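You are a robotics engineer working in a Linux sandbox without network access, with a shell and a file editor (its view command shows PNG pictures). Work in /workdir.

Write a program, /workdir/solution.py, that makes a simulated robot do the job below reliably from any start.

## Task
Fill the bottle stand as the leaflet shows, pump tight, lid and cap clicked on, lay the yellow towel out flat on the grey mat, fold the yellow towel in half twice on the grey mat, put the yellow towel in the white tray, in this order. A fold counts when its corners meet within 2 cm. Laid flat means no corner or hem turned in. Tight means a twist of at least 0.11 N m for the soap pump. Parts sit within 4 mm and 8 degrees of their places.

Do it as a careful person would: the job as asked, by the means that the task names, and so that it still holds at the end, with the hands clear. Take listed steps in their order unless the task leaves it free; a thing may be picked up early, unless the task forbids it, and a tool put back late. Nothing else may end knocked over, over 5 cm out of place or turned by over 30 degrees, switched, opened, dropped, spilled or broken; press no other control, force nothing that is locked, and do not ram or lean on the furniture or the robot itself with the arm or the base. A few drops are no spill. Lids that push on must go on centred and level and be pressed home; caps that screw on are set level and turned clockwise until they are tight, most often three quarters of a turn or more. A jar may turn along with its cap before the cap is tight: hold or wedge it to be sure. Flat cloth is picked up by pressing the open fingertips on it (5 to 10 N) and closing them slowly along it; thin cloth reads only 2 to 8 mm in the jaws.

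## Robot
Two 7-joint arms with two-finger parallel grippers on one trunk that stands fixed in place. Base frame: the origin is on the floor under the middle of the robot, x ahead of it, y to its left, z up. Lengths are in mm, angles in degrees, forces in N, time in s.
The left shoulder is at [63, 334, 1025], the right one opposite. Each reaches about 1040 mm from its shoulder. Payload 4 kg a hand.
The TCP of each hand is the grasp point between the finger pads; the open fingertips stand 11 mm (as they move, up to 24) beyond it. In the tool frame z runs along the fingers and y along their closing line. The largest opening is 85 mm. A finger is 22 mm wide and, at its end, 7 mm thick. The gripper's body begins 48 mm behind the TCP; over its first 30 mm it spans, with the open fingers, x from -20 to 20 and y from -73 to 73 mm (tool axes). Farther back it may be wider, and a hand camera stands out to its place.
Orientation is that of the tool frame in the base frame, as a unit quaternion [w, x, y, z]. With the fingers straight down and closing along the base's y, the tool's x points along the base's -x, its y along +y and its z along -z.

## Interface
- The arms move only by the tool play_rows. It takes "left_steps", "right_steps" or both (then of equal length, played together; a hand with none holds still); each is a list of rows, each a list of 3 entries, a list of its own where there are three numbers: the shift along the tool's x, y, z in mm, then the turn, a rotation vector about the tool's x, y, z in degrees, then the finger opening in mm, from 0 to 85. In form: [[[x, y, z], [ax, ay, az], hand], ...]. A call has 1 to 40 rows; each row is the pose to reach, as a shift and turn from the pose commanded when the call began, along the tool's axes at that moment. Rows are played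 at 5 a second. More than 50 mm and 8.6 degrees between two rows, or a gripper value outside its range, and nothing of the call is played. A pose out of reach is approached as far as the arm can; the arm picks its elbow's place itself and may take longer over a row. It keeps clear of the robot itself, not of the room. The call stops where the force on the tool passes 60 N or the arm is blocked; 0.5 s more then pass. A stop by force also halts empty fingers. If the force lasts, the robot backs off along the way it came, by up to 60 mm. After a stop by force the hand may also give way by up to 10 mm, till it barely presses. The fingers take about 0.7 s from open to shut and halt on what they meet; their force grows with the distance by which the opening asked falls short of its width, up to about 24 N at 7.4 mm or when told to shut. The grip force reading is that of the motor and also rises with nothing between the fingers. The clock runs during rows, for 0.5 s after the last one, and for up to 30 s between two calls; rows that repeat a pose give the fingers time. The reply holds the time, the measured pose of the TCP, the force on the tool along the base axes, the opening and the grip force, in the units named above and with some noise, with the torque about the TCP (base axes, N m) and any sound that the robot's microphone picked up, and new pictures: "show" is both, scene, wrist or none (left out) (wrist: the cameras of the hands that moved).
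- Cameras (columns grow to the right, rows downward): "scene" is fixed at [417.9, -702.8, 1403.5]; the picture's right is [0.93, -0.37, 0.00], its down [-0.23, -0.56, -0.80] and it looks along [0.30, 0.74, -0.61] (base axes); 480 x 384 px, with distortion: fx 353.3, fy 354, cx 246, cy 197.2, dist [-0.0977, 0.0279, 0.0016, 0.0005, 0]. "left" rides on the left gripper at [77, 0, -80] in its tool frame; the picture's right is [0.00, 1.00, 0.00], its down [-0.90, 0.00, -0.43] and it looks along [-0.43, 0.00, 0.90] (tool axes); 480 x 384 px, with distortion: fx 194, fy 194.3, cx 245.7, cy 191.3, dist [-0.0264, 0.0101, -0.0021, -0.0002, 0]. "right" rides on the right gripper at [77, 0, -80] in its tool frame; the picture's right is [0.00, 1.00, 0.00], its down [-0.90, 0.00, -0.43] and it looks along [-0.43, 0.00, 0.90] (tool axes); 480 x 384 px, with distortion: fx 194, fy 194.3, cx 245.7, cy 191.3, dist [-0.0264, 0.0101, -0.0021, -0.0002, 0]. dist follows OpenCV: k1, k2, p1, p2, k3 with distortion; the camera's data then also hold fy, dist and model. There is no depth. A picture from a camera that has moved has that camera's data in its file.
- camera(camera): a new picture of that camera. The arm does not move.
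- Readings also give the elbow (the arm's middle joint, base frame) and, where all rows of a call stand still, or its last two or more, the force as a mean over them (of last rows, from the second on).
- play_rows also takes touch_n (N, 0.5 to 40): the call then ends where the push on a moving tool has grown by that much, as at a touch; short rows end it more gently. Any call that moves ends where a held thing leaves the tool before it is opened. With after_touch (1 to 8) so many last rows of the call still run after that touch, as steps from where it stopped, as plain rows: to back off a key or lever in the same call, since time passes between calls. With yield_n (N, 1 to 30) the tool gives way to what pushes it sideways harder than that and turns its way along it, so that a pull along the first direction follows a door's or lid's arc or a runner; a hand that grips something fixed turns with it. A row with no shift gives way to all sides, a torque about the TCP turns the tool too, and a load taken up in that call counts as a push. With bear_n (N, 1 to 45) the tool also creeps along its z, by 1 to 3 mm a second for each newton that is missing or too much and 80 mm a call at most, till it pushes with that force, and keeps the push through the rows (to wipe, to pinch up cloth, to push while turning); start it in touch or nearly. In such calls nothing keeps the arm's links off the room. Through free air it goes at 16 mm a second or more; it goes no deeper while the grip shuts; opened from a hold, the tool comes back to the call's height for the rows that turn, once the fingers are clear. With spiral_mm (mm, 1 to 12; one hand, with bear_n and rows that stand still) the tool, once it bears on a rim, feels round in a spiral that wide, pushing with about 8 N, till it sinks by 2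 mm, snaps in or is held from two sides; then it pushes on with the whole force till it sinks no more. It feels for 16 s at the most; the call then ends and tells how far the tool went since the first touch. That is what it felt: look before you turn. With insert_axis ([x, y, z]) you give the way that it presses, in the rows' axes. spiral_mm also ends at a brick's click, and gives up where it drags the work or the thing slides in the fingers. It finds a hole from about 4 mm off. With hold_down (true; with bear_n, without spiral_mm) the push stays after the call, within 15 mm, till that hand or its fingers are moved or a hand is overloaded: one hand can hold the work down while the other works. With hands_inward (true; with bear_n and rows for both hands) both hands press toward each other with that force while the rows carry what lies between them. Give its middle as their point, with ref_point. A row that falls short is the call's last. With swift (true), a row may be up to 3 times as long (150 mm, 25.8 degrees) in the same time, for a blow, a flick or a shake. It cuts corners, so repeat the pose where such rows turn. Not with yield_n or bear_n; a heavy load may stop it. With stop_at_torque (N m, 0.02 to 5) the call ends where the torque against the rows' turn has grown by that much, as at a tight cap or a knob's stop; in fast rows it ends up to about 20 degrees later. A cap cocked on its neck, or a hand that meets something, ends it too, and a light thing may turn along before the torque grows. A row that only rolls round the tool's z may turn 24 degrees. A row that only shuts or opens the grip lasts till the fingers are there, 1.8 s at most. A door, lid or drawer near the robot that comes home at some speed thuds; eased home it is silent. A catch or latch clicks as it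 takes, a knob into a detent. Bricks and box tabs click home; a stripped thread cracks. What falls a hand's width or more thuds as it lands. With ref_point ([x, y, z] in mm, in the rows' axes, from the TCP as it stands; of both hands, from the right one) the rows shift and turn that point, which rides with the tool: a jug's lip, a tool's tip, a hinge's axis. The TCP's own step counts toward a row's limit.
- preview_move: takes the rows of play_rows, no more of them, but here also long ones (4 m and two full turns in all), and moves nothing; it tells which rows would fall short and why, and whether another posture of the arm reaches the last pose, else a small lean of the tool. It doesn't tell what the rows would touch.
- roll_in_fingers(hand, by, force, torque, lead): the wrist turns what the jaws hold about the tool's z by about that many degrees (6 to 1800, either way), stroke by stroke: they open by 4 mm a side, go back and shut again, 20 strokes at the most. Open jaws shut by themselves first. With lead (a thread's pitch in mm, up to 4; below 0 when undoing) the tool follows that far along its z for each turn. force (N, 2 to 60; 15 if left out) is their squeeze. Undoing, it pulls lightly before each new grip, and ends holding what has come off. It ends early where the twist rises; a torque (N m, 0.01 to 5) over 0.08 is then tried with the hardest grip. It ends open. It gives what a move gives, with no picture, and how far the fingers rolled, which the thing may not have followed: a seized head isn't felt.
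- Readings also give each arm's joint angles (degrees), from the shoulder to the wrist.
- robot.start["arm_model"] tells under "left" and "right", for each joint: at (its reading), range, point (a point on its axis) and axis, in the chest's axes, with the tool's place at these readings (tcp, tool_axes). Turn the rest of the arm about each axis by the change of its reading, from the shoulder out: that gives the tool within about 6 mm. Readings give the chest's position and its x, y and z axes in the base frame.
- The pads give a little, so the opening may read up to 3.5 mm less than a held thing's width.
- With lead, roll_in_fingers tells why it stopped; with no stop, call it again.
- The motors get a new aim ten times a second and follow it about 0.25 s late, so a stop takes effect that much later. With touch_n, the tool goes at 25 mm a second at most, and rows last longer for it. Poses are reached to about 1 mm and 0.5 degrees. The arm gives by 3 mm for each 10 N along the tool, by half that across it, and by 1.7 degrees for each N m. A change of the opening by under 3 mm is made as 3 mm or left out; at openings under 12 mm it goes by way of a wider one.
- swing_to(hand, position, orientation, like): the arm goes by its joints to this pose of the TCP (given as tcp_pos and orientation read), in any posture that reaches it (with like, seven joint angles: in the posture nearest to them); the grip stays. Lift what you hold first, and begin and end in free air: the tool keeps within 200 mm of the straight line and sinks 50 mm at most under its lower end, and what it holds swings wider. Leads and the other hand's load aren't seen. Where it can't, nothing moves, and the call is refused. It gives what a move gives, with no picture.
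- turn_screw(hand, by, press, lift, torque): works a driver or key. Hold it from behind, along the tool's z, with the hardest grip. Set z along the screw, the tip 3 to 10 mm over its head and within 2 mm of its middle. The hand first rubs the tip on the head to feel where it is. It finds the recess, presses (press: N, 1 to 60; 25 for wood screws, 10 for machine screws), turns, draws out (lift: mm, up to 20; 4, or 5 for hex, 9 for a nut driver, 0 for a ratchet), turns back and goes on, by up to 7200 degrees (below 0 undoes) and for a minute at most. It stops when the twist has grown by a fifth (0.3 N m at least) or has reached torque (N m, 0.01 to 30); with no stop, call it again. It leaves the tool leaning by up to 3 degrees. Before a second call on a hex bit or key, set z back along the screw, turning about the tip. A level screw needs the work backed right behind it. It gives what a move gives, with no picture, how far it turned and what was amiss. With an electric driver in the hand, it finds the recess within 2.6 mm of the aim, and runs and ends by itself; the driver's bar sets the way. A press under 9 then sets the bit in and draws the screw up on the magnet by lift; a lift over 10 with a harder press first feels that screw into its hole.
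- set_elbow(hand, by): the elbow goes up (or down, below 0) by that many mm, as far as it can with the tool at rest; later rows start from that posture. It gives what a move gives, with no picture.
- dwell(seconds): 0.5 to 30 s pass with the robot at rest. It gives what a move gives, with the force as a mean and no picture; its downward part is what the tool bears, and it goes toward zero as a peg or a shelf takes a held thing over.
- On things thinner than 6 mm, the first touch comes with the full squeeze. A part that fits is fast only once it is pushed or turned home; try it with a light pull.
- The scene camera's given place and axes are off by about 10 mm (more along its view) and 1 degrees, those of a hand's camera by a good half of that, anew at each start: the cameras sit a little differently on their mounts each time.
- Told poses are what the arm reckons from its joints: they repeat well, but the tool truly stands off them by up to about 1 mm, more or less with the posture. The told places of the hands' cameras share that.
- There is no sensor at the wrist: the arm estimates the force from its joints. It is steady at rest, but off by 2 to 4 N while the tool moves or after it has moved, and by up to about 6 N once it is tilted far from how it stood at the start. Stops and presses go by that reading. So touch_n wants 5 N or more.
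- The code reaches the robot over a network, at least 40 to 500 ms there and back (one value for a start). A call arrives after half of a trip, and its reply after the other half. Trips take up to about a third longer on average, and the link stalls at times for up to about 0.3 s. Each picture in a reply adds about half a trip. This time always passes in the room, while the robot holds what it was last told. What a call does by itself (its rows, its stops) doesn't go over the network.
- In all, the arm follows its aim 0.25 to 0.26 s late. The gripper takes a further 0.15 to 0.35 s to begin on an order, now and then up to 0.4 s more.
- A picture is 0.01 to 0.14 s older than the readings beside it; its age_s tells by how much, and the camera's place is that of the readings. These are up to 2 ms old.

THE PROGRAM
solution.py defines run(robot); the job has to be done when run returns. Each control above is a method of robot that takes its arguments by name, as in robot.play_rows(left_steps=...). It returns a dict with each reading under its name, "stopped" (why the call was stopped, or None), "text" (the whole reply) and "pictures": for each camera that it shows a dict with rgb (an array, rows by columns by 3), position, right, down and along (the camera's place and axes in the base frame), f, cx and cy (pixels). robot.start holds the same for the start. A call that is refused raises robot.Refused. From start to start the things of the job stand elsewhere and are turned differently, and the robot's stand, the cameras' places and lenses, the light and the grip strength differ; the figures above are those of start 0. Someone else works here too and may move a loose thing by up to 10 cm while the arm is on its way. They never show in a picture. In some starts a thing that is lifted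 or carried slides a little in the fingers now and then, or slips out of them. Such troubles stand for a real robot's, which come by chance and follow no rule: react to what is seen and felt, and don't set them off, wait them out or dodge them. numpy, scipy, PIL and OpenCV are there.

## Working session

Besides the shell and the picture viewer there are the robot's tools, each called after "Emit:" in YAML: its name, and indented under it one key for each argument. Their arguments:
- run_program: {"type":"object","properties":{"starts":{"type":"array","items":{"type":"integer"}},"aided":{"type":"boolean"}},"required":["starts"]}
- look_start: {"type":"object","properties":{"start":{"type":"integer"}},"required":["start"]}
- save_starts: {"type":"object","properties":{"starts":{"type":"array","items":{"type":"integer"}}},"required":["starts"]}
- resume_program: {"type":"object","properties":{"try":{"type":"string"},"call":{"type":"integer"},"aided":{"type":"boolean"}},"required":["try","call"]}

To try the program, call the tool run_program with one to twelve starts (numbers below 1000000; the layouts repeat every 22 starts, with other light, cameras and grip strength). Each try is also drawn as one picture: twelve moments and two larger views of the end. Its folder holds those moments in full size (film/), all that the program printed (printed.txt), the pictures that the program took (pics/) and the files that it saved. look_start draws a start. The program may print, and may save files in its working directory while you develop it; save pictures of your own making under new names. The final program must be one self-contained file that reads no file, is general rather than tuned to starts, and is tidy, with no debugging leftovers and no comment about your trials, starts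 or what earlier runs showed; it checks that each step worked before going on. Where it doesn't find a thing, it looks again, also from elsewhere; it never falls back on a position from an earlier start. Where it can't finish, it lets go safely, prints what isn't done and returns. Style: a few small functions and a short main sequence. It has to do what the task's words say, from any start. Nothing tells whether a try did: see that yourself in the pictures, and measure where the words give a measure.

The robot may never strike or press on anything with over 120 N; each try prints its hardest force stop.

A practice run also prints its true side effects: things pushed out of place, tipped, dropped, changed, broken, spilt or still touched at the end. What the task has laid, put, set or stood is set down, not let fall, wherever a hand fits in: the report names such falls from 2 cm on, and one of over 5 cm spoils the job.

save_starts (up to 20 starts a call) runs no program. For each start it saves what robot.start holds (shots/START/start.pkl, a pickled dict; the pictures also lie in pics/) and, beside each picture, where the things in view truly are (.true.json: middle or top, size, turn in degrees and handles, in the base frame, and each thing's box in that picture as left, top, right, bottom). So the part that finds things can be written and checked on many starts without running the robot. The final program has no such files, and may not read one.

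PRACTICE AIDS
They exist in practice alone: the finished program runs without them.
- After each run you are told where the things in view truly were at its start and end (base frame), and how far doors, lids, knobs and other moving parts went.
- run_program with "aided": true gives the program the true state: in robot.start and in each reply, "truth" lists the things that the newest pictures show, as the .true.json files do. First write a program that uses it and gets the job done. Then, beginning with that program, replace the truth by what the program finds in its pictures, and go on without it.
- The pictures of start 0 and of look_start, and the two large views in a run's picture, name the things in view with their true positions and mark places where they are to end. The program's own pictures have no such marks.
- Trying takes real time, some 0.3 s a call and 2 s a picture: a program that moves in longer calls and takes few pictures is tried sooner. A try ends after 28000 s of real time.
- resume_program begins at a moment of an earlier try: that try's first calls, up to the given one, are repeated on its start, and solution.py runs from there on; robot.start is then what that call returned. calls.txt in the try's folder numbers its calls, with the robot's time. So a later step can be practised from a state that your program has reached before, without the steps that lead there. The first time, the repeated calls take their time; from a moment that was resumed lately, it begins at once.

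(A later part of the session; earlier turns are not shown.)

```bash
cd /workdir; cat dev/m_stand.py
```

```text
# ---------------------------------------------------------------- the bottle stand

STANDING = [3, 3, 0.01, 0.01, 0.01, 5]
LOOSE = [3, 3, 3, 4, 4, 4]
SPARE, RUN_IN = 16.0, 36.0
STROKE, SLIP, NOZZLE_PLAY, THREAD, PITCH = 70, 30, 42, 720, 3.0
HOPS = [0 * UP] + [radius * toward(a + 15 * radius) for radius in (2, 4) for a in range(0, 360, 60)]
Seat = namedtuple("Seat", "base offset entry slack turns")


def make_things():
    """The stand, its parts and the pump's holder. Labels, slots and nozzle point along -x."""
    nozzle = np.concatenate([block([-x], (-4.3, 4.3), (38.5 - 0.19 * x, 43.5 - 0.19 * x)) for x in np.linspace(5, 33.7, 6)])
    return (Thing("bottle stand", [(block((-35.8, 35.8), (-101, 101), (0, 26)), WOOD)], sides=2),
            Thing("soap bottle", [(block((-25.8, 25.8), (-25.8, 25.8), (0, 88.5)), PINK), (drum((11.8, 88.5), (11.8, 103)), PINK)],
                  [(68, 14, 52)], label=(76, 44, 68), sides=4),
            Thing("freshener jar", [(drum((26.7, 0), (26.7, 45.5)), GREEN), (drum((21.2, 45.5), (21.2, 54.3)), GREEN)],
                  [(36, 9, 53)], label=(86, 24, 40)),
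            Thing("gargle bottle", [(drum((20.6, 0), (20.6, 59.5), (11, 68.5)), DARK), (drum((13.7, 76), (13.7, 87.3)), WHITE)],
                  [(50, 12, 41)], label=(120, 29, 51)),
            Thing("dosing cap", [(drum((16.6, 0), (16.5, 24)), BLUE)], [(14, 8, 34)]),
            Thing("vented lid", [(drum((26.2, 0), (26.6, 18)), WHITE)], [(11, 7, 53)]),
            Thing("soap pump", [(drum((15.5, 0), (15.5, 18)), WHITE), (drum((11, 34), (11, 44)), WHITE), (nozzle, WHITE),
                                (drum((4.5, 18), (4.5, 34), step=45), WHITE),
                                (drum(*((2.5, z) for z in np.linspace(-77, 0, 8)), step=45), WHITE)],
                  [(12, 6, 31), (-22, 6, 5), (-42, 6, 5)], sides=1),
            Thing("pump holder", [(drum((29, 0), (29, 8)), STEEL), (drum((11, 8), (11, 102)), STEEL)]))


def turn_to_label(bottle, views, others):
    """Turns a bottle's model about its axis till its label lies where the views show it."""
    span, low, high = bottle.label
    side, azimuths = bottle.solids[0], np.arange(0, 360, 2)
    outward = np.array([toward(a) for a in azimuths])
    reach = outward @ side.normals.T / np.where(abs(side.normals[:, 2]) < 0.1, -side.offsets, np.inf)
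    normals = side.normals[reach.argmax(1)] @ bottle.R.T
    points = bottle.place(outward / reach.max(1)[:, None] + np.linspace(low, high, 7)[:, None, None] * UP)
    votes = weights = 0.0
    for view in views:
        weight = (np.clip((unit(view.position - points) * normals).sum(-1) - 0.12, 0, 1) ** 2 * view.shows(points, others)).mean(0)
        seen = view.colours(points)
        paper = (PAPER(seen) & ~side.colour(seen)).mean(0) > 0.4
        votes, weights = votes + weight * np.where(paper, 1, -1), weights + weight
    turns = np.arange(0, 360, 90 if bottle.sides else 2) + 0.0
    covered = abs(wrap(azimuths - 180 - turns[:, None])) < span / 2
    bottle.R = bottle.R @ turn(turns[(covered @ (votes / (weights + 0.01))).argmax()] * UP)


def turn_to_slots(lid, views):
    """Turns the lid's model till its slots lie on the dark stripes."""
    along, across = np.meshgrid(np.linspace(-12, 12, 9), np.arange(-10.5, 11, 3.5))
    stripes = np.stack([along, across, np.full_like(along, 18)], -1)
    turns = [lid.R @ turn(azimuth * UP) for azimuth in range(0, 180, 2)]
    lid.R = max(turns, key=lambda R: sum(view.colours(lid.p + stripes @ R.T).mean((1, 2)) @ [3, -4, 3, -4, 3, -4, 3] for view in views))


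def turn_to_nozzle(pump, views):
    """Turns the upright pump's model till its nozzle lies where the views show it."""
    out, aside = np.meshgrid(np.linspace(18, 31, 6), (-9, 0, 9))
    lines = np.stack([-out, aside, 41.5 - 0.19 * out], -1)
    turns = [pump.R @ turn(azimuth * UP) for azimuth in range(0, 360, 3)]
    pump.R = max(turns, key=lambda R: sum(WHITE(view.colours(pump.p + lines @ R.T)).mean(1) @ [-1, 3, -1] for view in views))


def grasps(part):
    """Ways to hold a part as it rests: place and axes of the tool in the part's axes, width, and which grip it is."""
    if part.upright():
        ways = [aim(azimuth, tilt) for azimuth in range(0, 360, 90 if part.sides == 4 else 15) for tilt in (0, 10, 20, 32, -10, -20, -32)]
    else:
        azimuth = wrap(heading(part.R[2]))
        azimuth -= wrap(azimuth, 90) if part.sides == 4 else 0
        ways = [aim(azimuth + 90 + 90 * side, side * tilt) for side in (1, -1) for tilt in (0, 15, 30, 45, 52, 60, 68, 80, 90, 100, 115, 130)]
    own = part.moved(np.zeros(3), np.eye(3)).points()
    for (number, (height, depth, width)), R in product(enumerate(part.grips[:1] if part.upright() else part.grips), ways):
        p = height * UP - (tip_length(width) - depth) * R[:, 2]
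        if Body(finger_solids(width + 6), p, R).gap(own) > 1:
            yield p, R, width, number


def leaflet(foot, R):
    """The room that the leaflet takes as it leans back from its foot."""
    return Body([Solid(np.r_[block((0, 310), (-230, 230), [-5]), block((142, 310), (-230, 230), [260])])], foot, R)


def gap_between(first, second):
    return min(first.gap(second.points()), second.gap(first.points()))


def find_stand(stand, hand, mat, views, others=()):
    """Finds the stand in the views, or else in new ones from round the mat."""
    table, views = mat.p[2] - MAT_THICKNESS, list(views)
    for side in (90, 60, -90, 0, None):
        if find(stand, views, frame(mat.p, 0).grid(640, 5.0), stand.rests(table), others, STANDING) > 0.25:
            return face_away(stand, 180)
        if side is not None:
            target = mat.place(320 * toward(side))
            views += [look(hand, target, hand.bearing(target) + azimuth, 140, 340, table + HEADROOM + 10) for azimuth in (-30, 30)]
    raise Trouble("the bottle stand is not to be seen")


class Bench:
    """The bottle stand, the things about it and the hand that works there."""

    def __init__(self, rig, mat, views):
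        self.rig, self.mat, self.hold, self.done = rig, mat, None, set()
        self.things = self.stand, self.soap, self.jar, self.gargle, self.cap, self.lid, self.pump, self.holder = make_things()
        find_stand(self.stand, rig.nearest(mat.p), mat, views)
        self.hand = rig.nearest(self.stand.p)
        self.table = mat.p[2] - MAT_THICKNESS
        self.seats = {self.jar: Seat(self.stand, (0, -2.5, 6), 20, 8, [0]),
                      self.gargle: Seat(self.stand, (0, -69, 6), 20, 8, [0]),
                      self.soap: Seat(self.stand, (0, 65, 6), 20, 8, [0]),
                      self.pump: Seat(self.soap, (0, 0, 94.5), 86, 14, range(0, 360, 15)),
                      self.lid: Seat(self.jar, (0, 0, 47), 8, 2.5, [0, 180]),
                      self.cap: Seat(self.gargle, (0, 0, 68), 20, 4, range(0, 360, 15))}

    def seat_of(self, part):
        seat = self.seats[part]
        return seat.base.place(np.array(seat.offset, float))

    def others(self, *left_out):
        return [thing for thing in self.things if thing.p is not None and thing not in left_out]

    def obstacles(self, *left_out):
        """The other things, and the leaflet that leans back behind the stand."""
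        return self.others(*left_out) + [leaflet(self.stand.at(88, 0), self.stand.R)]

    def look(self, target, azimuth, aside, above):
        return look(self.hand, target, self.hand.bearing(target) + azimuth, aside, above, self.table + HEADROOM + 10)

    # Seeing

    def confirm(self, thing, views):
        """Fits a thing near where it was; tells whether it is there."""
        p, R = thing.p, thing.R
        seen = fit(thing, views, STANDING if thing.R[2, 2] > 0.9999 and thing is not self.pump else LOOSE, self.others(thing))[0]
        log('CONFIRM', thing.name, f'{seen:.2f}', thing.p - p, turn_of(thing.R @ R.T))
        if seen < 0.3 or norm(thing.p - p) > 12:
            thing.p, thing.R = p, R
            return False
        return True

    def check_unmoved(self, thing, view):
        """Makes sure that a view does not gainsay where a thing is thought to be; tells where it shows it."""
        twin, others = thing.moved(thing.p, thing.R), self.others(thing)
        if sum(len(outline(twin, solid, view, others)[0]) for solid in twin.solids) < 30:
            return thing
        seen = fit(twin, [view], STANDING, others)[0]
        log('UNMOVED', thing.name, f'{seen:.2f}', twin.p - thing.p)
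        if seen < 0.25 or norm(twin.p - thing.p) > 4.5:
            raise Trouble(f"the {thing.name} has moved")
        return twin if seen > 0.6 else thing

    def search(self, thing, views):
        """Finds a thing anew: standing or lying on the table or, after a fall, on the stand."""
        grid = frame(self.stand.at(-110, 0), 0).grid(400, 4.0)
        choices = [(self.table, 0, STANDING)]
        if thing in self.seats:
            seat, top = self.seat_of(thing)[2] if self.seats[thing].base.p is not None else self.table, self.table + 26
            choices += [(self.table + 5, 90, LOOSE), (seat, 0, LOOSE), (top, 0, LOOSE), (seat, 22, LOOSE), (top, 90, LOOSE)]
        if thing is self.pump:
            choices[:2] = choices[1], (self.table + 10, 0, [3, 3, 3, 1, 1, 8])
        best = 0.25, None, thing.R
        for floor, tilt, spread in choices:
            seen = find(thing, views, grid, thing.rests(floor, tilt), self.obstacles(thing, self.holder), spread)
            best = max(best, (seen, thing.p, thing.R), key=lambda found: found[0])
            if seen > 0.45:
                break
        seen, thing.p, thing.R = best
        if thing.p is not None and thing.p[2] < self.table + 1 and abs(self.mat.local(thing.p)[:2]).max() < MAT_SIZE / 2:
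            thing.p = at_height(thing.p, self.mat.p[2])
        log('SEARCH', thing.name, f'{seen:.2f}', thing.p, thing.R[:, 0] * 100, thing.R[:, 2] * 100)

    def survey(self):
        """Finds all things, looking from more places while one is missing."""
        views, middle = [], self.stand.at(-110, 40)
        for places in ([(0, 0, 0, 70, 370), (0, 0, 60, 180, 290), (0, 0, -60, 180, 290)],
                       [(0, 160, 0, 40, 300), (0, -160, 0, 40, 300), (80, 0, 0, 20, 300)]):
            views += [self.look(middle + self.stand.R @ (ahead, left, 0), *way) for ahead, left, *way in places]
            before = self.stand.moved(self.stand.p, self.stand.R)
            if not self.confirm(self.stand, views):
                find_stand(self.stand, self.hand, self.mat, views, self.others(self.stand))
            for thing in self.things[1:]:
                if thing in self.done:
                    thing.p, thing.R = self.stand.place(before.local(thing.p)), self.stand.R @ before.R.T @ thing.R
                elif thing is self.holder and self.pump.p is not None and self.pump.upright() and self.pump.p[2] < self.table + 95:
                    thing.p = at_height(self.pump.p, self.table)
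                elif thing.p is None or not self.confirm(thing, views):
                    self.search(thing, views)
            if len(self.others()) == len(self.things):
                return

    def inspect(self, thing):
        """Takes a close look at a thing from three sides and finds its front; near its seat, sees to its base too."""
        for _ in range(3):
            if thing.p is not None:
                views = [self.look(thing.points().mean(0), side, 150, 200) for side in (-100, 0, 100)]
                near = thing in self.seats and norm(thing.p - self.seat_of(thing)) < 15
                if self.confirm(thing, views):
                    if near:
                        self.confirm(self.seats[thing].base, views)
                    if thing.label:
                        turn_to_label(thing, views, self.others(thing))
                    elif thing is self.lid:
                        turn_to_slots(thing, views)
                    elif thing is self.pump and thing.upright():
                        turn_to_nozzle(thing, views)
                    report(self.rig.robot, self, 'inspect', [thing])
                    return
            self.survey()
        raise Trouble(f"the {thing.name} is not to be seen")

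    def sits(self, part):
        """Whether a part is on its seat, level and the right way round."""
        facing = heading(part.R[:, 0]) - heading(self.stand.R[:, 0])
        return (norm(part.p - self.seat_of(part)) < 7 and angle_between(part.R[:, 2], UP) < 8
                and (part in (self.pump, self.cap) or min(abs(wrap(facing - a)) for a in self.seats[part].turns) < 4.5))

    # Planning

    def rate(self, p, R, opening, rise, obstacles):
        """How well the hand gets to a pose from above: 1 is with ease, under 0 not at all."""
        ease = -1 if abs(R[2, 1]) > 0.15 else min(self.hand.ease(q, R, 25) for q in (p, p + rise * UP))
        if ease <= 0:
            return -1.0
        points = hand_points(p, R, opening)
        column = np.concatenate([points - back * R[:, 2] + up * UP for back, up in ((0, 0), (18, 0), (RUN_IN, 0), (RUN_IN, 25), (RUN_IN, 55))])
        column = column[column[:, 2] < max(points[:, 2].min() + 1, self.table + HEADROOM)]
        gap = min(body.gap(column) for body in obstacles)
        return min(0.8, 2 * ease, (gap - 1) / 7, (points[:, 2].min() - self.table - 1) / 1.5) - 0.002 * angle_between(R[:, 2], -UP)

    def rates(self, part, holds, p, R, rise):
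        obstacles = [body for body in self.obstacles(part) if body.gap(p) < 200] + [part.moved(p, R)]
        return np.array([self.rate(p + R @ place, R @ axes, width + SPARE, rise, obstacles) for place, axes, width, _ in holds])

    def stopovers(self, part, R):
        """Poses on the mat, clear of other things and at a handy distance, for a part that has these axes."""
        places = self.mat.grid(88, 22).reshape(-1, 3)
        near = [min(other.gap(place + 20 * UP) for other in self.others(part)) for place in places]
        place = places[np.argmin(abs(norm((places - self.hand.shoulder)[:, :2]) - 600) + 5 * np.maximum(0, 150 - np.array(near))
                                 + 0.3 * norm(places - self.stand.p))]
        for azimuth in range(0, 360, 30):
            axes = turn(azimuth * UP) @ (R if part is self.pump else np.eye(3))
            shape = part.moved(np.zeros(3), axes).points()
            yield place - at_height(shape.mean(0), shape[:, 2].min()), axes

    def plan(self, part):
        """A grasp that takes a part to its seat, or else to a handier pose on the mat: grasp, place, axes, and which."""
        holds, p, entry = list(grasps(part)), self.seat_of(part), self.seats[part].entry
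        turns = [self.stand.R @ turn(a * UP) for a in self.seats[part].turns]
        now = self.rates(part, holds, part.p, part.R, 30)
        usable = np.array([number == 0 and (part is not self.pump or not part.moved(np.zeros(3), np.eye(3)).hides(
            place + axes @ self.hand.camera, np.array([-83 * UP]), 0.0)[0]) for place, axes, _, number in holds])
        seated = np.array([np.where(usable, self.rates(part, holds, p + 5 * UP, R, entry + 5), -1) for R in turns])
        direct = np.minimum(now, seated)
        which, hold = np.unravel_index(direct.argmax(), direct.shape)
        best = direct.max(), holds[hold], p, turns[which], True
        if best[0] < 0.35:
            for place, R in self.stopovers(part, part.R):
                there = self.rates(part, holds, place, R, 30)
                onward = np.minimum(there, seated).max() if part.upright() or part is self.pump else 1.0
                score = min(np.minimum(now, there).max(), onward) - 0.2
                if score > best[0] and not (part is self.pump and part.upright()):
                    best = score, holds[np.minimum(now, there).argmax()], place, R, False
        log('PLAN', part.name, f'{best[0]:.2f} direct {direct.max():.2f} now {now.max():.2f} seat {seated.max():.2f}', best[4], best[1][3],
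            'pick', part.R @ best[1][1][:, 0] * 100, part.R @ best[1][1][:, 2] * 100, 'put', best[3] @ best[1][1][:, 0] * 100, best[3] @ best[1][1][:, 2] * 100)
        if best[0] < -0.15:
            raise Trouble(f"there is no way to take hold of the {part.name}")
        return best[1:]

    # Handling

    def follow_hand(self, part):
        part.p, part.R = self.hand.p + self.hand.R @ self.hold[0], self.hand.R @ self.hold[1]

    def tool_for(self, p, R):
        """The pose of the tool that has the held part at this one."""
        axes = R @ self.hold[1].T
        return p - axes @ self.hold[0], axes

    def pick(self, part, grasp):
        hand, rig, (place, axes, width, _) = self.hand, self.rig, grasp
        p, R = part.place(place), part.R @ axes
        start = p - RUN_IN * R[:, 2]
        over = start + max(0, part.points()[:, 2].max() + 12 - hand_points(start, R, width + SPARE)[:, 2].min()) * UP
        rig.fly(hand, over, hand.within_reach(over, R), 85, self.table + HEADROOM + 30)
        self.check_unmoved(part, photograph(hand))
        rig.follow({hand: [(q, hand.within_reach(q, R), width + SPARE) for q in (over, over, start, start)]}, step=15)
        rig.go(hand, start, R)
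        if rig.feel(hand, p, 8.0) > 3:
            raise Trouble(f"the fingers met something at the {part.name}")
        rig.go(hand, opening=0)
        log('GRIP', part.name, hand.read('width'), hand.read('grip_force'), hand.read('ft_force'), hand.pose()[0] - p)
        if abs(hand.read("width") - width + 0.5) > 3:
            raise Trouble(f"the fingers missed the {part.name}")
        p, R = hand.p, hand.R
        middle = (part.at(0, 0, place[2]) - p) @ R
        self.hold = (part.p - p) @ R - (0, middle[1], 0), R.T @ part.R

    def carry(self, part, p, R):
        """Takes the held part to a pose, nowhere higher than it must go to clear the table and the other things."""
        hand, obstacles, goal = self.hand, self.obstacles(part), self.tool_for(p, R)

        def clear(place, axes):
            axes = hand.within_reach(place, axes)
            load, points = part.moved(place + axes @ self.hold[0], axes @ self.hold[1]), hand_points(place, axes, hand.read("width"))
            return (min(load.points()[:, 2].min() - 10, points[:, 2].min()) > self.table + 6
                    and all(min(body.gap(points), gap_between(body, load)) > 9 for body in obstacles if body.gap(place) < 200))

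        at, turned = hand.line((hand.p, hand.R), goal)
        poses = [at(share) for share in np.linspace(0, 1, 2 + int(max(norm(goal[0] - hand.p) / 20, turned / 5)))]
        heights = [next((z for z in hand.p[2] + np.arange(6, 300, 8) if clear(at_height(q, z), axes)), hand.p[2] + 300) for q, axes in poses]
        way = [(at_height(q, z), axes) for (q, axes), z in zip(poses, ndimage.maximum_filter1d(heights, 3))]
        self.rig.follow({hand: [(q, hand.within_reach(q, axes), None) for q, axes in way] + [(*goal, None)] * 2}, step=25)
        self.follow_hand(part)

    def let_go(self):
        hand, self.hold = self.hand, None
        self.rig.go(hand, opening=min(85, hand.read("width") + SPARE))
        clear = hand.p - RUN_IN * hand.R[:, 2]
        way = chain([hand.p, clear, at_height(clear, max(clear[2] + 20, self.table + HEADROOM + 30))], 4)
        self.rig.follow({hand: [(p, hand.within_reach(p, hand.R), None) for p in way]})

    def set_down(self, part, p, R):
        """Puts the held part on a free place."""
        self.carry(part, p + 18 * UP, R)
        self.rig.feel(self.hand, self.hand.p - 24 * UP)
        part.p, part.R = p, R
        self.let_go()

    def sight_slide(self, part):
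        """Sees how far the part has slid in the fingers; gives the view."""
        self.follow_hand(part)
        view, twin = photograph(self.hand), part.moved(part.p, part.R)
        seen = fit(twin, [view], [0.01, 0.01, 6, 0.01, 0.01, 0.01], self.others(part), (14, 6, 3))[0]
        log('SLIDE', part.name, f'{seen:.2f}', twin.p - part.p); report(self.rig.robot, self, 'held', [part])
        if seen > 0.15:
            part.p, self.hold = twin.p, ((twin.p - self.hand.p) @ self.hand.R, self.hold[1])
        return view

    def insert(self, part, seat, R):
        """Lowers the held part into or onto its base, hopping about where it meets the rim."""
        hand, rig, base, offset = self.hand, self.rig, seat.base, np.array(seat.offset, float)
        self.carry(part, base.place(offset) + (seat.entry + 14) * UP, R)
        base.p = self.check_unmoved(base, self.sight_slide(part)).p
        p, height = base.place(offset), seat.entry + 9
        for hop in HOPS:
            rig.follow({hand: [(at_height(hand.p, hand.p[2] + 3 * bool(hop.any())), None, None),
                               (*self.tool_for(p + hop + height * UP, R), None)]}, step=10)
            rig.go(hand, *self.tool_for(p + hop + (height - 1) * UP, R))
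            rig.feel(hand, hand.p - (height + 8) * UP)
            self.follow_hand(part)
            log('INSERT', part.name, part.p - p, turn_of(part.R @ R.T), hand.read('ft_force'))
            if part.p[2] > p[2] + 2:
                rig.press(hand, 8)
                self.follow_hand(part)
                log('PRESS', part.name, part.p - p, hand.read('ft_force'))
            if part.p[2] > p[2] + seat.slack and not hop.any():
                self.sight_slide(part)
            if part.p[2] < p[2] + seat.slack:
                part.p, part.R = at_height(part.p, p[2]), R
                return self.let_go()
            height = part.p[2] - p[2] + 9
        rig.go(hand, *self.tool_for(at_height(part.p, p[2] + seat.entry + 14), R), step=10)
        raise Trouble(f"the {part.name} does not go home")

    def park(self, part, rested):
        """Frees the hand after a mishap; a part that it still holds is put down as it rested before."""
        if self.hold:
            self.rig.play({self.hand: [(self.hand.p, self.hand.R, 0)] * 5})
        if not self.hold or self.hand.read("width") < 2:
            self.let_go()
        elif part is self.pump and rested[2, 2] > 0.9:
            self.insert(part, Seat(self.holder, (0, 0, 88), 92, 14, []), rested)
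        else:
            hold = [(-self.hold[0] @ self.hold[1], self.hold[1].T, self.hand.read("width"), 0)]
            self.set_down(part, *max(self.stopovers(part, rested), key=lambda pose: self.rates(part, hold, *pose, 30)[0]))

    def bring(self, part):
        """Takes a part to its seat, by way of the mat if need be, till it is seen to sit there."""
        self.inspect(self.seats[part].base)
        for _ in range(9):
            self.inspect(part)
            if self.sits(part):
                return self.done.add(part)
            before = part.p, part.R
            grasp, p, R, direct = self.plan(part)
            try:
                self.pick(part, grasp)
                if direct:
                    self.insert(part, self.seats[part], R)
                else:
                    self.set_down(part, p, R)
            except Trouble as trouble:
                print(f"Trying again: {trouble}.")
                log('TROUBLE', trouble)
                part.p, part.R = before
                with suppress(Trouble):
                    self.park(part, before[1])
                self.survey()
        raise Trouble(f"the {part.name} does not get to its place")

    def click(self, part):
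        """Presses a lid or cap with the shut fingers till it is heard to snap on."""
        hand, rig = self.hand, self.rig
        top = part.at(0, 0, part.local(part.points())[:, 2].max())
        poses = [(top - tip_length(0) * R[:, 2], R) for R in (aim(azimuth, tilt) for azimuth in range(0, 360, 15) for tilt in (0, 5, 10, 20))]
        p, R = max(poses, key=lambda pose: self.rate(*pose, 0, 30, self.obstacles(part, self.seats[part].base)))
        rig.fly(hand, p + 20 * UP, hand.within_reach(p + 20 * UP, R), 0, self.table + HEADROOM + 30)
        rig.go(hand, p + 8 * UP, R)
        rig.feel(hand, p - 8 * UP)
        log('TOP', part.name, (hand.p + tip_length(0) * hand.R[:, 2])[2] - self.table - 6, hand.read('ft_force'), R[:, 2])
        for force in (16, 24, 32):
            heard = "snap" in rig.press(hand, force, 6)
            log('TOP', force, heard, (hand.p + tip_length(0) * hand.R[:, 2])[2] - self.table - 6, hand.read('ft_force'))
        rig.go(hand, hand.p + 45 * UP, step=10)
        self.let_go()

    def stroke(self, by):
        """Turns the pump's collar by up to that many degrees, the fingers clear of the nozzle even if they slip; tells how far."""
        hand, rig, pump = self.hand, self.rig, self.pump
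        bearing, (height, depth, width) = hand.bearing(pump.p), pump.grips[0]

        def pose(azimuth, tilt):
            R = aim(bearing + azimuth, tilt)
            return self.soap.at(0, 0, 92 + height) - (tip_length(width) - depth) * R[:, 2], R

        tilt = max(range(0, 36, 3), key=lambda t: min(0.15, *(hand.ease(*pose(a, t)) for a in (-STROKE, 0, STROKE))))
        nozzle = heading(pump.R[:, 0]) - bearing
        first = min((a for a in range(-STROKE, STROKE + 1) if all(abs(wrap(nozzle - a + slip, 180)) < NOZZLE_PLAY for slip in (0, SLIP))),
                    key=lambda a: abs(a + by / 2))
        last, (p, R) = np.clip(first + by, -STROKE, STROKE), pose(first, tilt)
        if norm(hand.p - p) > 45:
            rig.fly(hand, p + 50 * UP, hand.within_reach(p + 50 * UP, R), 85, self.table + HEADROOM + 30)
            rig.follow({hand: [(q, hand.within_reach(q, R), None) for q in np.linspace(p + 40 * UP, p, 4)]})
        else:
            back = (pose(a, tilt) for a in np.linspace(wrap(heading(hand.R[:, 0]) - bearing), first, 8))
            rig.follow({hand: [(q + 6 * UP, axes, 85) for q, axes in back]})
        rig.go(hand, p, R)
        rig.go(hand, opening=0)
        log('STROKE', by, tilt, first, 'nozzle', wrap(heading(pump.R[:, 0])), hand.read('width'), hand.read('ft_force'), hand.p - p)
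        if abs(hand.read("width") - width) > 3:
            raise Trouble("the fingers missed the pump's collar")
        start, azimuths = hand.R, np.r_[first, first, np.linspace(first, last, 2 + int(abs(last - first) / 4.5)), last]
        stop = rig.play({hand: [(*pose(a, tilt), 0) for a in azimuths]}, bear_n=8, insert_axis=(-UP @ hand.R).tolist(), stop_at_torque=0.6)
        turned = turn_of(hand.R @ start.T)[2]
        log('TURNED', turned, bool(stop), hand.read('ft_force'), hand.read('torque').tolist(), hand.p - p)
        pump.R = turn(turned * UP) @ pump.R
        pump.p = at_height(pump.p, min(self.seat_of(pump)[2], pump.p[2] + PITCH * turned / 360))
        rig.go(hand, opening=85)
        log('OPENED', hand.read('torque').tolist())
        return turned

    def tighten(self):
        """Turns the nozzle back to the front, where the thread will end too, and screws the pump down till its collar slips in the grip."""
        for by in ((heading(self.stand.R[:, 0]) - heading(self.pump.R[:, 0]) + 4) % 360 - 4, SLIP / 4 - THREAD):
            for _ in range(16):
                if abs(by) > 4:
                    by -= self.stroke(by)
        for _ in range(14):
            self.stroke(-SLIP)
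            self.let_go()
            reckoned = self.pump.R
            self.inspect(self.pump)
            log('LAG', turn_of(self.pump.R @ reckoned.T)[2])
            if turn_of(self.pump.R @ reckoned.T)[2] > 0.4 * SLIP:
                return
        raise Trouble("the pump does not get tight")
```

```bash
cd /workdir; for s in 21 12 6; do echo "== $s"; grep -E "STROKE|TURNED|LAG|TOP|OPENED|TROUBLE|PLAN|INSERT soap pump|PRESS soap pump" runs/020_start$s/log.txt | cut -c1-150 | grep -v OPENED | sed -n 1,200p | awk '/soap pump/{f=1} f' | head -70; done
```

```text
== 21
PLAN soap pump 0.44 direct -0.92 now 0.80 seat 0.64 False 2 pick [ 65.4 -75.6  -1.4] [  -0.9    1.  -100. ] put [ 65.4 -75.6  -1.4] [  -0.9    1.  -10
PLAN soap pump 0.58 direct 0.58 now 0.80 seat 0.58 True 0 pick [ 64.4 -74.5 -17.6] [-11.5  13.3 -98.4] put [ 6.1 16.2 98.5] [ 34.9  92.1 -17.4]
TROUBLE a move stopped: stopped in row 7 (right hand): the held thing left the tool; the commanded pose is now the measured one
PLAN soap pump 0.64 direct 0.64 now 0.80 seat 0.64 True 0 pick [ 61.2 -77.  -18.3] [-11.4  14.3 -98.3] put [16.7  4.9 98.5] [ 94.5  27.8 -17.4]
INSERT soap pump [ 0.3 -0.3  6.4] [ 0.4 -0.3  0. ] [-0.9 -1.4  1.7]
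PRESS soap pump [ 0.5 -0.5  6. ] [-2.9 -1.6  7.5]
STROKE 184.18 24 -66 nozzle 130.95 30.8 [-2.4 -1.   4.3] [-0.3  0.3  0.9]
TURNED 134.97 False [-2.5 -4.8  8.8] [0.04, -0.09, -0.34] [  4.2 -16.4  -0.4]
STROKE 49.21 24 -58 nozzle -94.08 30.8 [1.  1.9 2.9] [0.5 0.  1.1]
TURNED 47.78 False [0.5 2.9 7.8] [-0.17, 0.12, -0.63] [-1.8 -4.9 -0.8]
STROKE -712.5 24 -10 nozzle -46.3 30.4 [ 1.4 -0.5  3. ] [ 0.3  0.2 -0.2]
TURNED -60.16 False [0.7 1.4 6.9] [-0.21, 0.0, -0.04] [ 5.5  7.4 -0.4]
STROKE -652.34 24 70 nozzle -106.47 30.8 [ 0.8 -0.8 -1.1] [0.3 0.4 0.1]
TURNED -139.68 False [0.6 0.  7.6] [-0.12, -0.37, 0.1] [ 1.  13.6 -2.3]
STROKE -512.65 24 -30 nozzle 113.85 30.4 [-1.9 -0.1  2.5] [0.5 0.3 0. ]
TURNED -40.04 False [0.5 1.  7.4] [0.11, -0.02, -0.14] [ 4.6  4.3 -0.4]
STROKE -472.61 24 70 nozzle 73.8 30.8 [ 0.9 -1.3  3.8] [-0.2 -0.3 -0.7]
TURNED -140.16 False [ 3.2 -3.8  9.9] [0.32, 0.07, -0.02] [ 0.5 14.  -3.1]
STROKE -332.45 24 -30 nozzle -66.35 30.4 [ 0.9 -0.9  3.8] [ 0.3  0.1 -0.5]
TURNED -39.98 False [-0.2  1.1  8.1] [0.04, 0.1, 0.05] [ 4.3  4.5 -1. ]
STROKE -292.47 24 70 nozzle -106.33 30.8 [1.1 0.5 3.2] [ 0.7 -0.7  1.3]
TURNED -138.98 False [ 1.6 -2.   7.1] [0.06, -0.09, -0.07] [ 0.1 14.1 -0.5]
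STROKE -153.49 24 -29 nozzle 114.68 30.4 [-0.6 -0.1  3.4] [ 0.6 -0.4  0.5]
TURNED -40.68 False [0.8 0.6 7.6] [-0.08, 0.11, -0.17] [4.7 4.5 0.1]
STROKE -112.81 24 58 nozzle 74.01 30.8 [ 1.2 -1.5  2.3] [ 0.8 -0.4  0.8]
TURNED -112.5 False [ 0.3 -0.5  8.5] [-0.08, -0.13, 0.15] [-0.  11.9 -0.6]
STROKE -30 24 -2 nozzle -38.49 30.4 [ 0.9 -1.5  3.7] [-0.2 -0.1 -0.1]
TURNED -29.09 False [-1.7 -2.   6.6] [0.04, 0.0, 0.3] [ 2.   4.5 -0.9]
LAG -136.06
STROKE -30 27 13 nozzle 156.37 30.4 [ 0.  -0.5  1.2] [-0.9 -0.2 -0.2]
TURNED -13.19 True [0.1 0.2 2. ] [-0.17, 0.1, 0.03] [ 1.2  2.1 -0.7]
LAG 8.68
STROKE -30 27 8 nozzle 151.85 30.8 [-0.1 -2.   1.5] [ 0.1 -0.4  0.1]
TURNED -28.57 False [ 0.6 -3.   6.6] [-0.08, 0.0, 0.68] [ 1.8  2.6 -0.9]
LAG 31.13
PLAN vented lid 0.78 direct 0.78 now 0.80 seat 0.78 True 0 pick [-54.3  82.2  17.4] [ -9.6  14.5 -98.5] put [89.  42.2 17.4] [ 15.7   7.4 -98.5]
TROUBLE the fingers met something at the vented lid
PLAN vented lid 0.78 direct 0.78 now 0.80 seat 0.78 True 0 pick [98.2  6.9 17.4] [ 17.3   1.2 -98.5] put [56.3 80.8 17.4] [  9.9  14.2 -98.5]
TROUBLE the fingers met something at the vented lid
PLAN vented lid 0.78 direct 0.78 now 0.80 seat 0.78 True 0 pick [98.  10.1 17.4] [ 17.3   1.8 -98.5] put [56.4 80.8 17.4] [  9.9  14.2 -98.5]
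TROUBLE the fingers met something at the vented lid
PLAN vented lid 0.78 direct 0.78 now 0.80 seat 0.78 True 0 pick [ 92.  -35.2  17.4] [ 16.2  -6.2 -98.5] put [56.3 80.8 17.4] [  9.9  14.2 -98.5]
TROUBLE the fingers met something at the vented lid
PLAN vented lid 0.78 direct 0.78 now 0.80 seat 0.78 True 0 pick [97.8 11.8 17.4] [ 17.2   2.1 -98.5] put [56.2 80.9 17.4] [  9.9  14.3 -98.5]
TROUBLE the fingers met something at the vented lid
PLAN vented lid 0.78 direct 0.78 now 0.80 seat 0.78 True 0 pick [97.5 14.  17.4] [ 17.2   2.5 -98.5] put [56.3 80.8 17.4] [  9.9  14.3 -98.5]
TROUBLE the fingers met something at the vented lid
PLAN vented lid 0.78 direct 0.78 now 0.80 seat 0.78 True 0 pick [-94.   29.5 -17.4] [ 16.6  -5.2 -98.5] put [-56.2 -80.8 -17.4] [  9.9  14.3 -98.5]
TROUBLE the vented lid has moved
PLAN vented lid 0.78 direct 0.78 now 0.80 seat 0.78 True 0 pick [ 89.1 -42.   17.4] [ 15.7  -7.4 -98.5] put [56.3 80.8 17.4] [  9.9  14.2 -98.5]
TROUBLE the fingers met something at the vented lid
PLAN vented lid 0.78 direct 0.78 now 0.80 seat 0.78 True 0 pick [ 92.8 -32.9  17.4] [ 16.4  -5.8 -98.5] put [56.3 80.8 17.4] [  9.9  14.2 -98.5]
TROUBLE the fingers met something at the vented lid
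== 12
PLAN soap pump 0.55 direct 0.55 now 0.55 seat 0.62 True 0 pick [98.2  3.8 18.6] [ 18.6   0.7 -98.3] put [   0.   -0. -100.] [ 65.5 -75.5   0. ]
TROUBLE the soap bottle has moved
PLAN soap pump 0.52 direct 0.52 now 0.80 seat 0.59 True 0 pick [-98.4  -4.1 -17.2] [ 17.2   0.7 -98.5] put [ -0.   0. 100.] [ 52.8 -84.9   0. ]
INSERT soap pump [ 0.2  1.1 10.4] [-0.2 -0.  -0.1] [-1.   0.7  0. ]
PRESS soap pump [ 0.1  1.1 10.4] [-1.7  0.4  7.8]
PLAN soap pump 0.77 direct 0.77 now 0.78 seat 0.78 True 0 pick [-63.5 -74.4 -20.8] [  5.7  22.3 -97.3] put [-85.2  49.5 -17.4] [ 15.   -8.7 -98.5]
INSERT soap pump [0.5 0.5 9.4] [ 0.1 -0.1  0. ] [-0.7 -1.2  0.8]
PRESS soap pump [0.4 0.9 8.7] [-2.5 -1.3  6.9]
STROKE 203.52 3 -47 nozzle 156.33 30.7 [ 0.1 -0.9  0.5] [ 0.3 -0.4 -0.1]
TURNED 39.99 True [ 2.6 -2.1  0.9] [0.6, 0.35, 0.1] [ 0.8  1.6 -3.4]
STROKE 163.53 3 -7 nozzle -163.68 30.7 [ 0.5 -1.4  0.7] [-0.2 -0.2  0.2]
TURNED 74.96 False [ 4.1 -2.2  8.3] [0.61, -0.02, -0.47] [ 5.3 -3.7  0.2]
STROKE 88.57 3 -59 nozzle -88.72 30.7 [2.8 0.2 0.9] [0.7 0.3 0.7]
TURNED 88.03 False [-0.2 -3.1  7.9] [0.26, -0.19, -0.15] [ 1.5 -6.4 -6.1]
STROKE -712.5 3 29 nozzle -0.7 31.2 [ 1.8 -1.4  1.6] [-0.1 -1.1  1.5]
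TURNED -98.67 False [ 3.5 -0.8  7.2] [0.18, -0.23, 0.15] [ 2.3  3.5 -0.6]
STROKE -613.83 3 70 nozzle -99.36 31.2 [ 2.2 -2.6  2.2] [ 0.9 -0.7  2.4]
TURNED -139.69 False [ 4.8 -1.9  7.9] [0.37, -0.24, 0.26] [2.5 2.3 0.7]
STROKE -474.15 3 -29 nozzle 120.95 30.7 [0.3 0.  0. ] [-0.2 -0.5 -0.8]
TURNED -40.55 False [ 1.4 -0.7  7.6] [0.31, 0.16, 0.01] [ 1.9  2.2 -1. ]
STROKE -433.6 3 70 nozzle 80.4 31.2 [ 1.6 -2.7  2.7] [ 0.5 -0.4  1.9]
TURNED -140.26 False [ 5.8 -1.4  8.7] [0.44, 0.09, 0.11] [ 2.5  2.3 -0.4]
STROKE -293.34 3 -30 nozzle -59.86 30.7 [ 0.6 -2.   0.1] [ 0.   0.  -0.5]
TURNED -40.09 False [1.5 0.6 8.5] [0.22, 0.16, 0.08] [ 1.8  2.4 -0.7]
STROKE -253.25 3 70 nozzle -99.95 30.7 [ 1.6 -0.4  1.3] [ 0.9 -0.5  1.5]
TURNED -139.86 False [ 3.9 -2.   7.2] [0.45, -0.11, 0.22] [2.6 2.3 0. ]
STROKE -113.39 3 -30 nozzle 120.19 30.7 [ 0.9 -1.1 -0.3] [0.2 0.5 0.4]
TURNED -39.53 False [ 1.2 -1.   7.6] [0.51, 0.02, 0.12] [ 2.5  2.3 -0.1]
STROKE -73.86 3 58 nozzle 80.66 30.7 [ 2.9 -1.7  1.5] [ 1.  -0.3  2.1]
TURNED -73.76 False [ 5.4 -2.1  7.1] [0.29, 0.04, 0.23] [1.4 1.3 1.3]
STROKE -30 3 15 nozzle 6.9 30.7 [ 0.4 -1.5 -0.9] [ 0.1 -0.6  0.2]
TURNED -29.1 False [ 1.4 -3.9  7.7] [0.27, 0.09, 0.5] [ 1.4 -0.1 -1. ]
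LAG -161.56
STROKE -30 3 15 nozzle 176.23 30.7 [-0.2  0.8  1.1] [-0.   0.6  1.2]
TURNED -28.99 False [-0.9  2.6  7.3] [0.36, 0.24, 0.36] [ 0.4  3.4 -1.2]
LAG 30.91
PLAN vented lid 0.78 direct 0.78 now 0.80 seat 0.78 True 0 pick [-43.5  88.4 -17.4] [  7.7 -15.6 -98.5] put [-61.7  76.7 -17.4] [ 10.9 -13.5 -98.5]
TOP vented lid 67.07 [ 1.8 -0.7  1.4] [ 0.2  0.1 -1. ]
TOP 16 True 65.29 [-1.3 -1.9 15.2]
TOP 24 False 65.1 [-5. -2. 25.]
TOP 32 False 65.11 [-7.  -2.3 31.1]
PLAN dosing cap 0.76 direct 0.76 now 0.80 seat 0.76 True 0 pick [ 83.1 -44.  -34.2] [-30.2  16.  -94. ] put [-55.5 -75.9 -34.2] [ 20.2  27.6 -94. ]
TOP dosing cap 95.91 [ 1.2 -0.7  1.5] [ 0.3 -0.  -0.9]
TOP 16 True 94.89 [-4.5 -1.  15.7]
TOP 24 False 94.53 [-5.8 -1.7 23.6]
TOP 32 False 94.58 [-7.4 -1.5 31.3]
== 6
PLAN soap pump 0.78 direct 0.78 now 0.80 seat 0.78 True 0 pick [ 83.5  52.6 -16.2] [-13.4  -9.3 -98.7] put [-95.1  25.4 -17.4] [ 16.8  -4.5 -98.5]
INSERT soap pump [-0.2 -0.3  1.8] [ 0.  -0.3 -0.2] [-1.5  0.5  0.7]
STROKE 231.18 6 -70 nozzle 128.87 30.8 [-0.4 -0.6 -0.2] [0.7 0.  1.5]
TURNED 107.83 True [-1.7 -0.5  0.6] [-0.13, -0.45, -0.18] [ 3.3 -4.9 -2. ]
STROKE 123.36 6 34 nozzle -123.31 47.2 [-0.5  2.2  2.7] [-1.3  2.2  2.7]
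TROUBLE the fingers missed the pump's collar
PLAN vented lid 0.78 direct 0.78 now 0.80 seat 0.78 True 0 pick [ 84.8  50.  -17.4] [-15.   -8.8 -98.5] put [-18.6 -96.7 -17.4] [  3.3  17.1 -98.5]
TOP vented lid 65.9 [-0.4  0.2  0.2] [ 0.1  0.  -1. ]
TOP 16 True 64.1 [-5.4 -0.9 16.2]
TOP 24 False 64.01 [-7.4 -0.8 23.9]
TOP 32 False 63.91 [-11.   -1.   32.1]
PLAN dosing cap 0.78 direct 0.78 now 0.80 seat 0.78 True 0 pick [ 26.6  94.8 -17.4] [ -4.7 -16.7 -98.5] put [-43.2 -88.5 -17.4] [  7.6  15.6 -98.5]
TOP dosing cap 92.8 [0.  0.5 1.3] [ 0.1 -0.  -1. ]
TOP 16 True 91.21 [-4.1  1.5 15. ]
TOP 24 False 91.22 [-7.2  1.4 24.5]
TOP 32 False 91.03 [-7.8  1.3 31.8]
```

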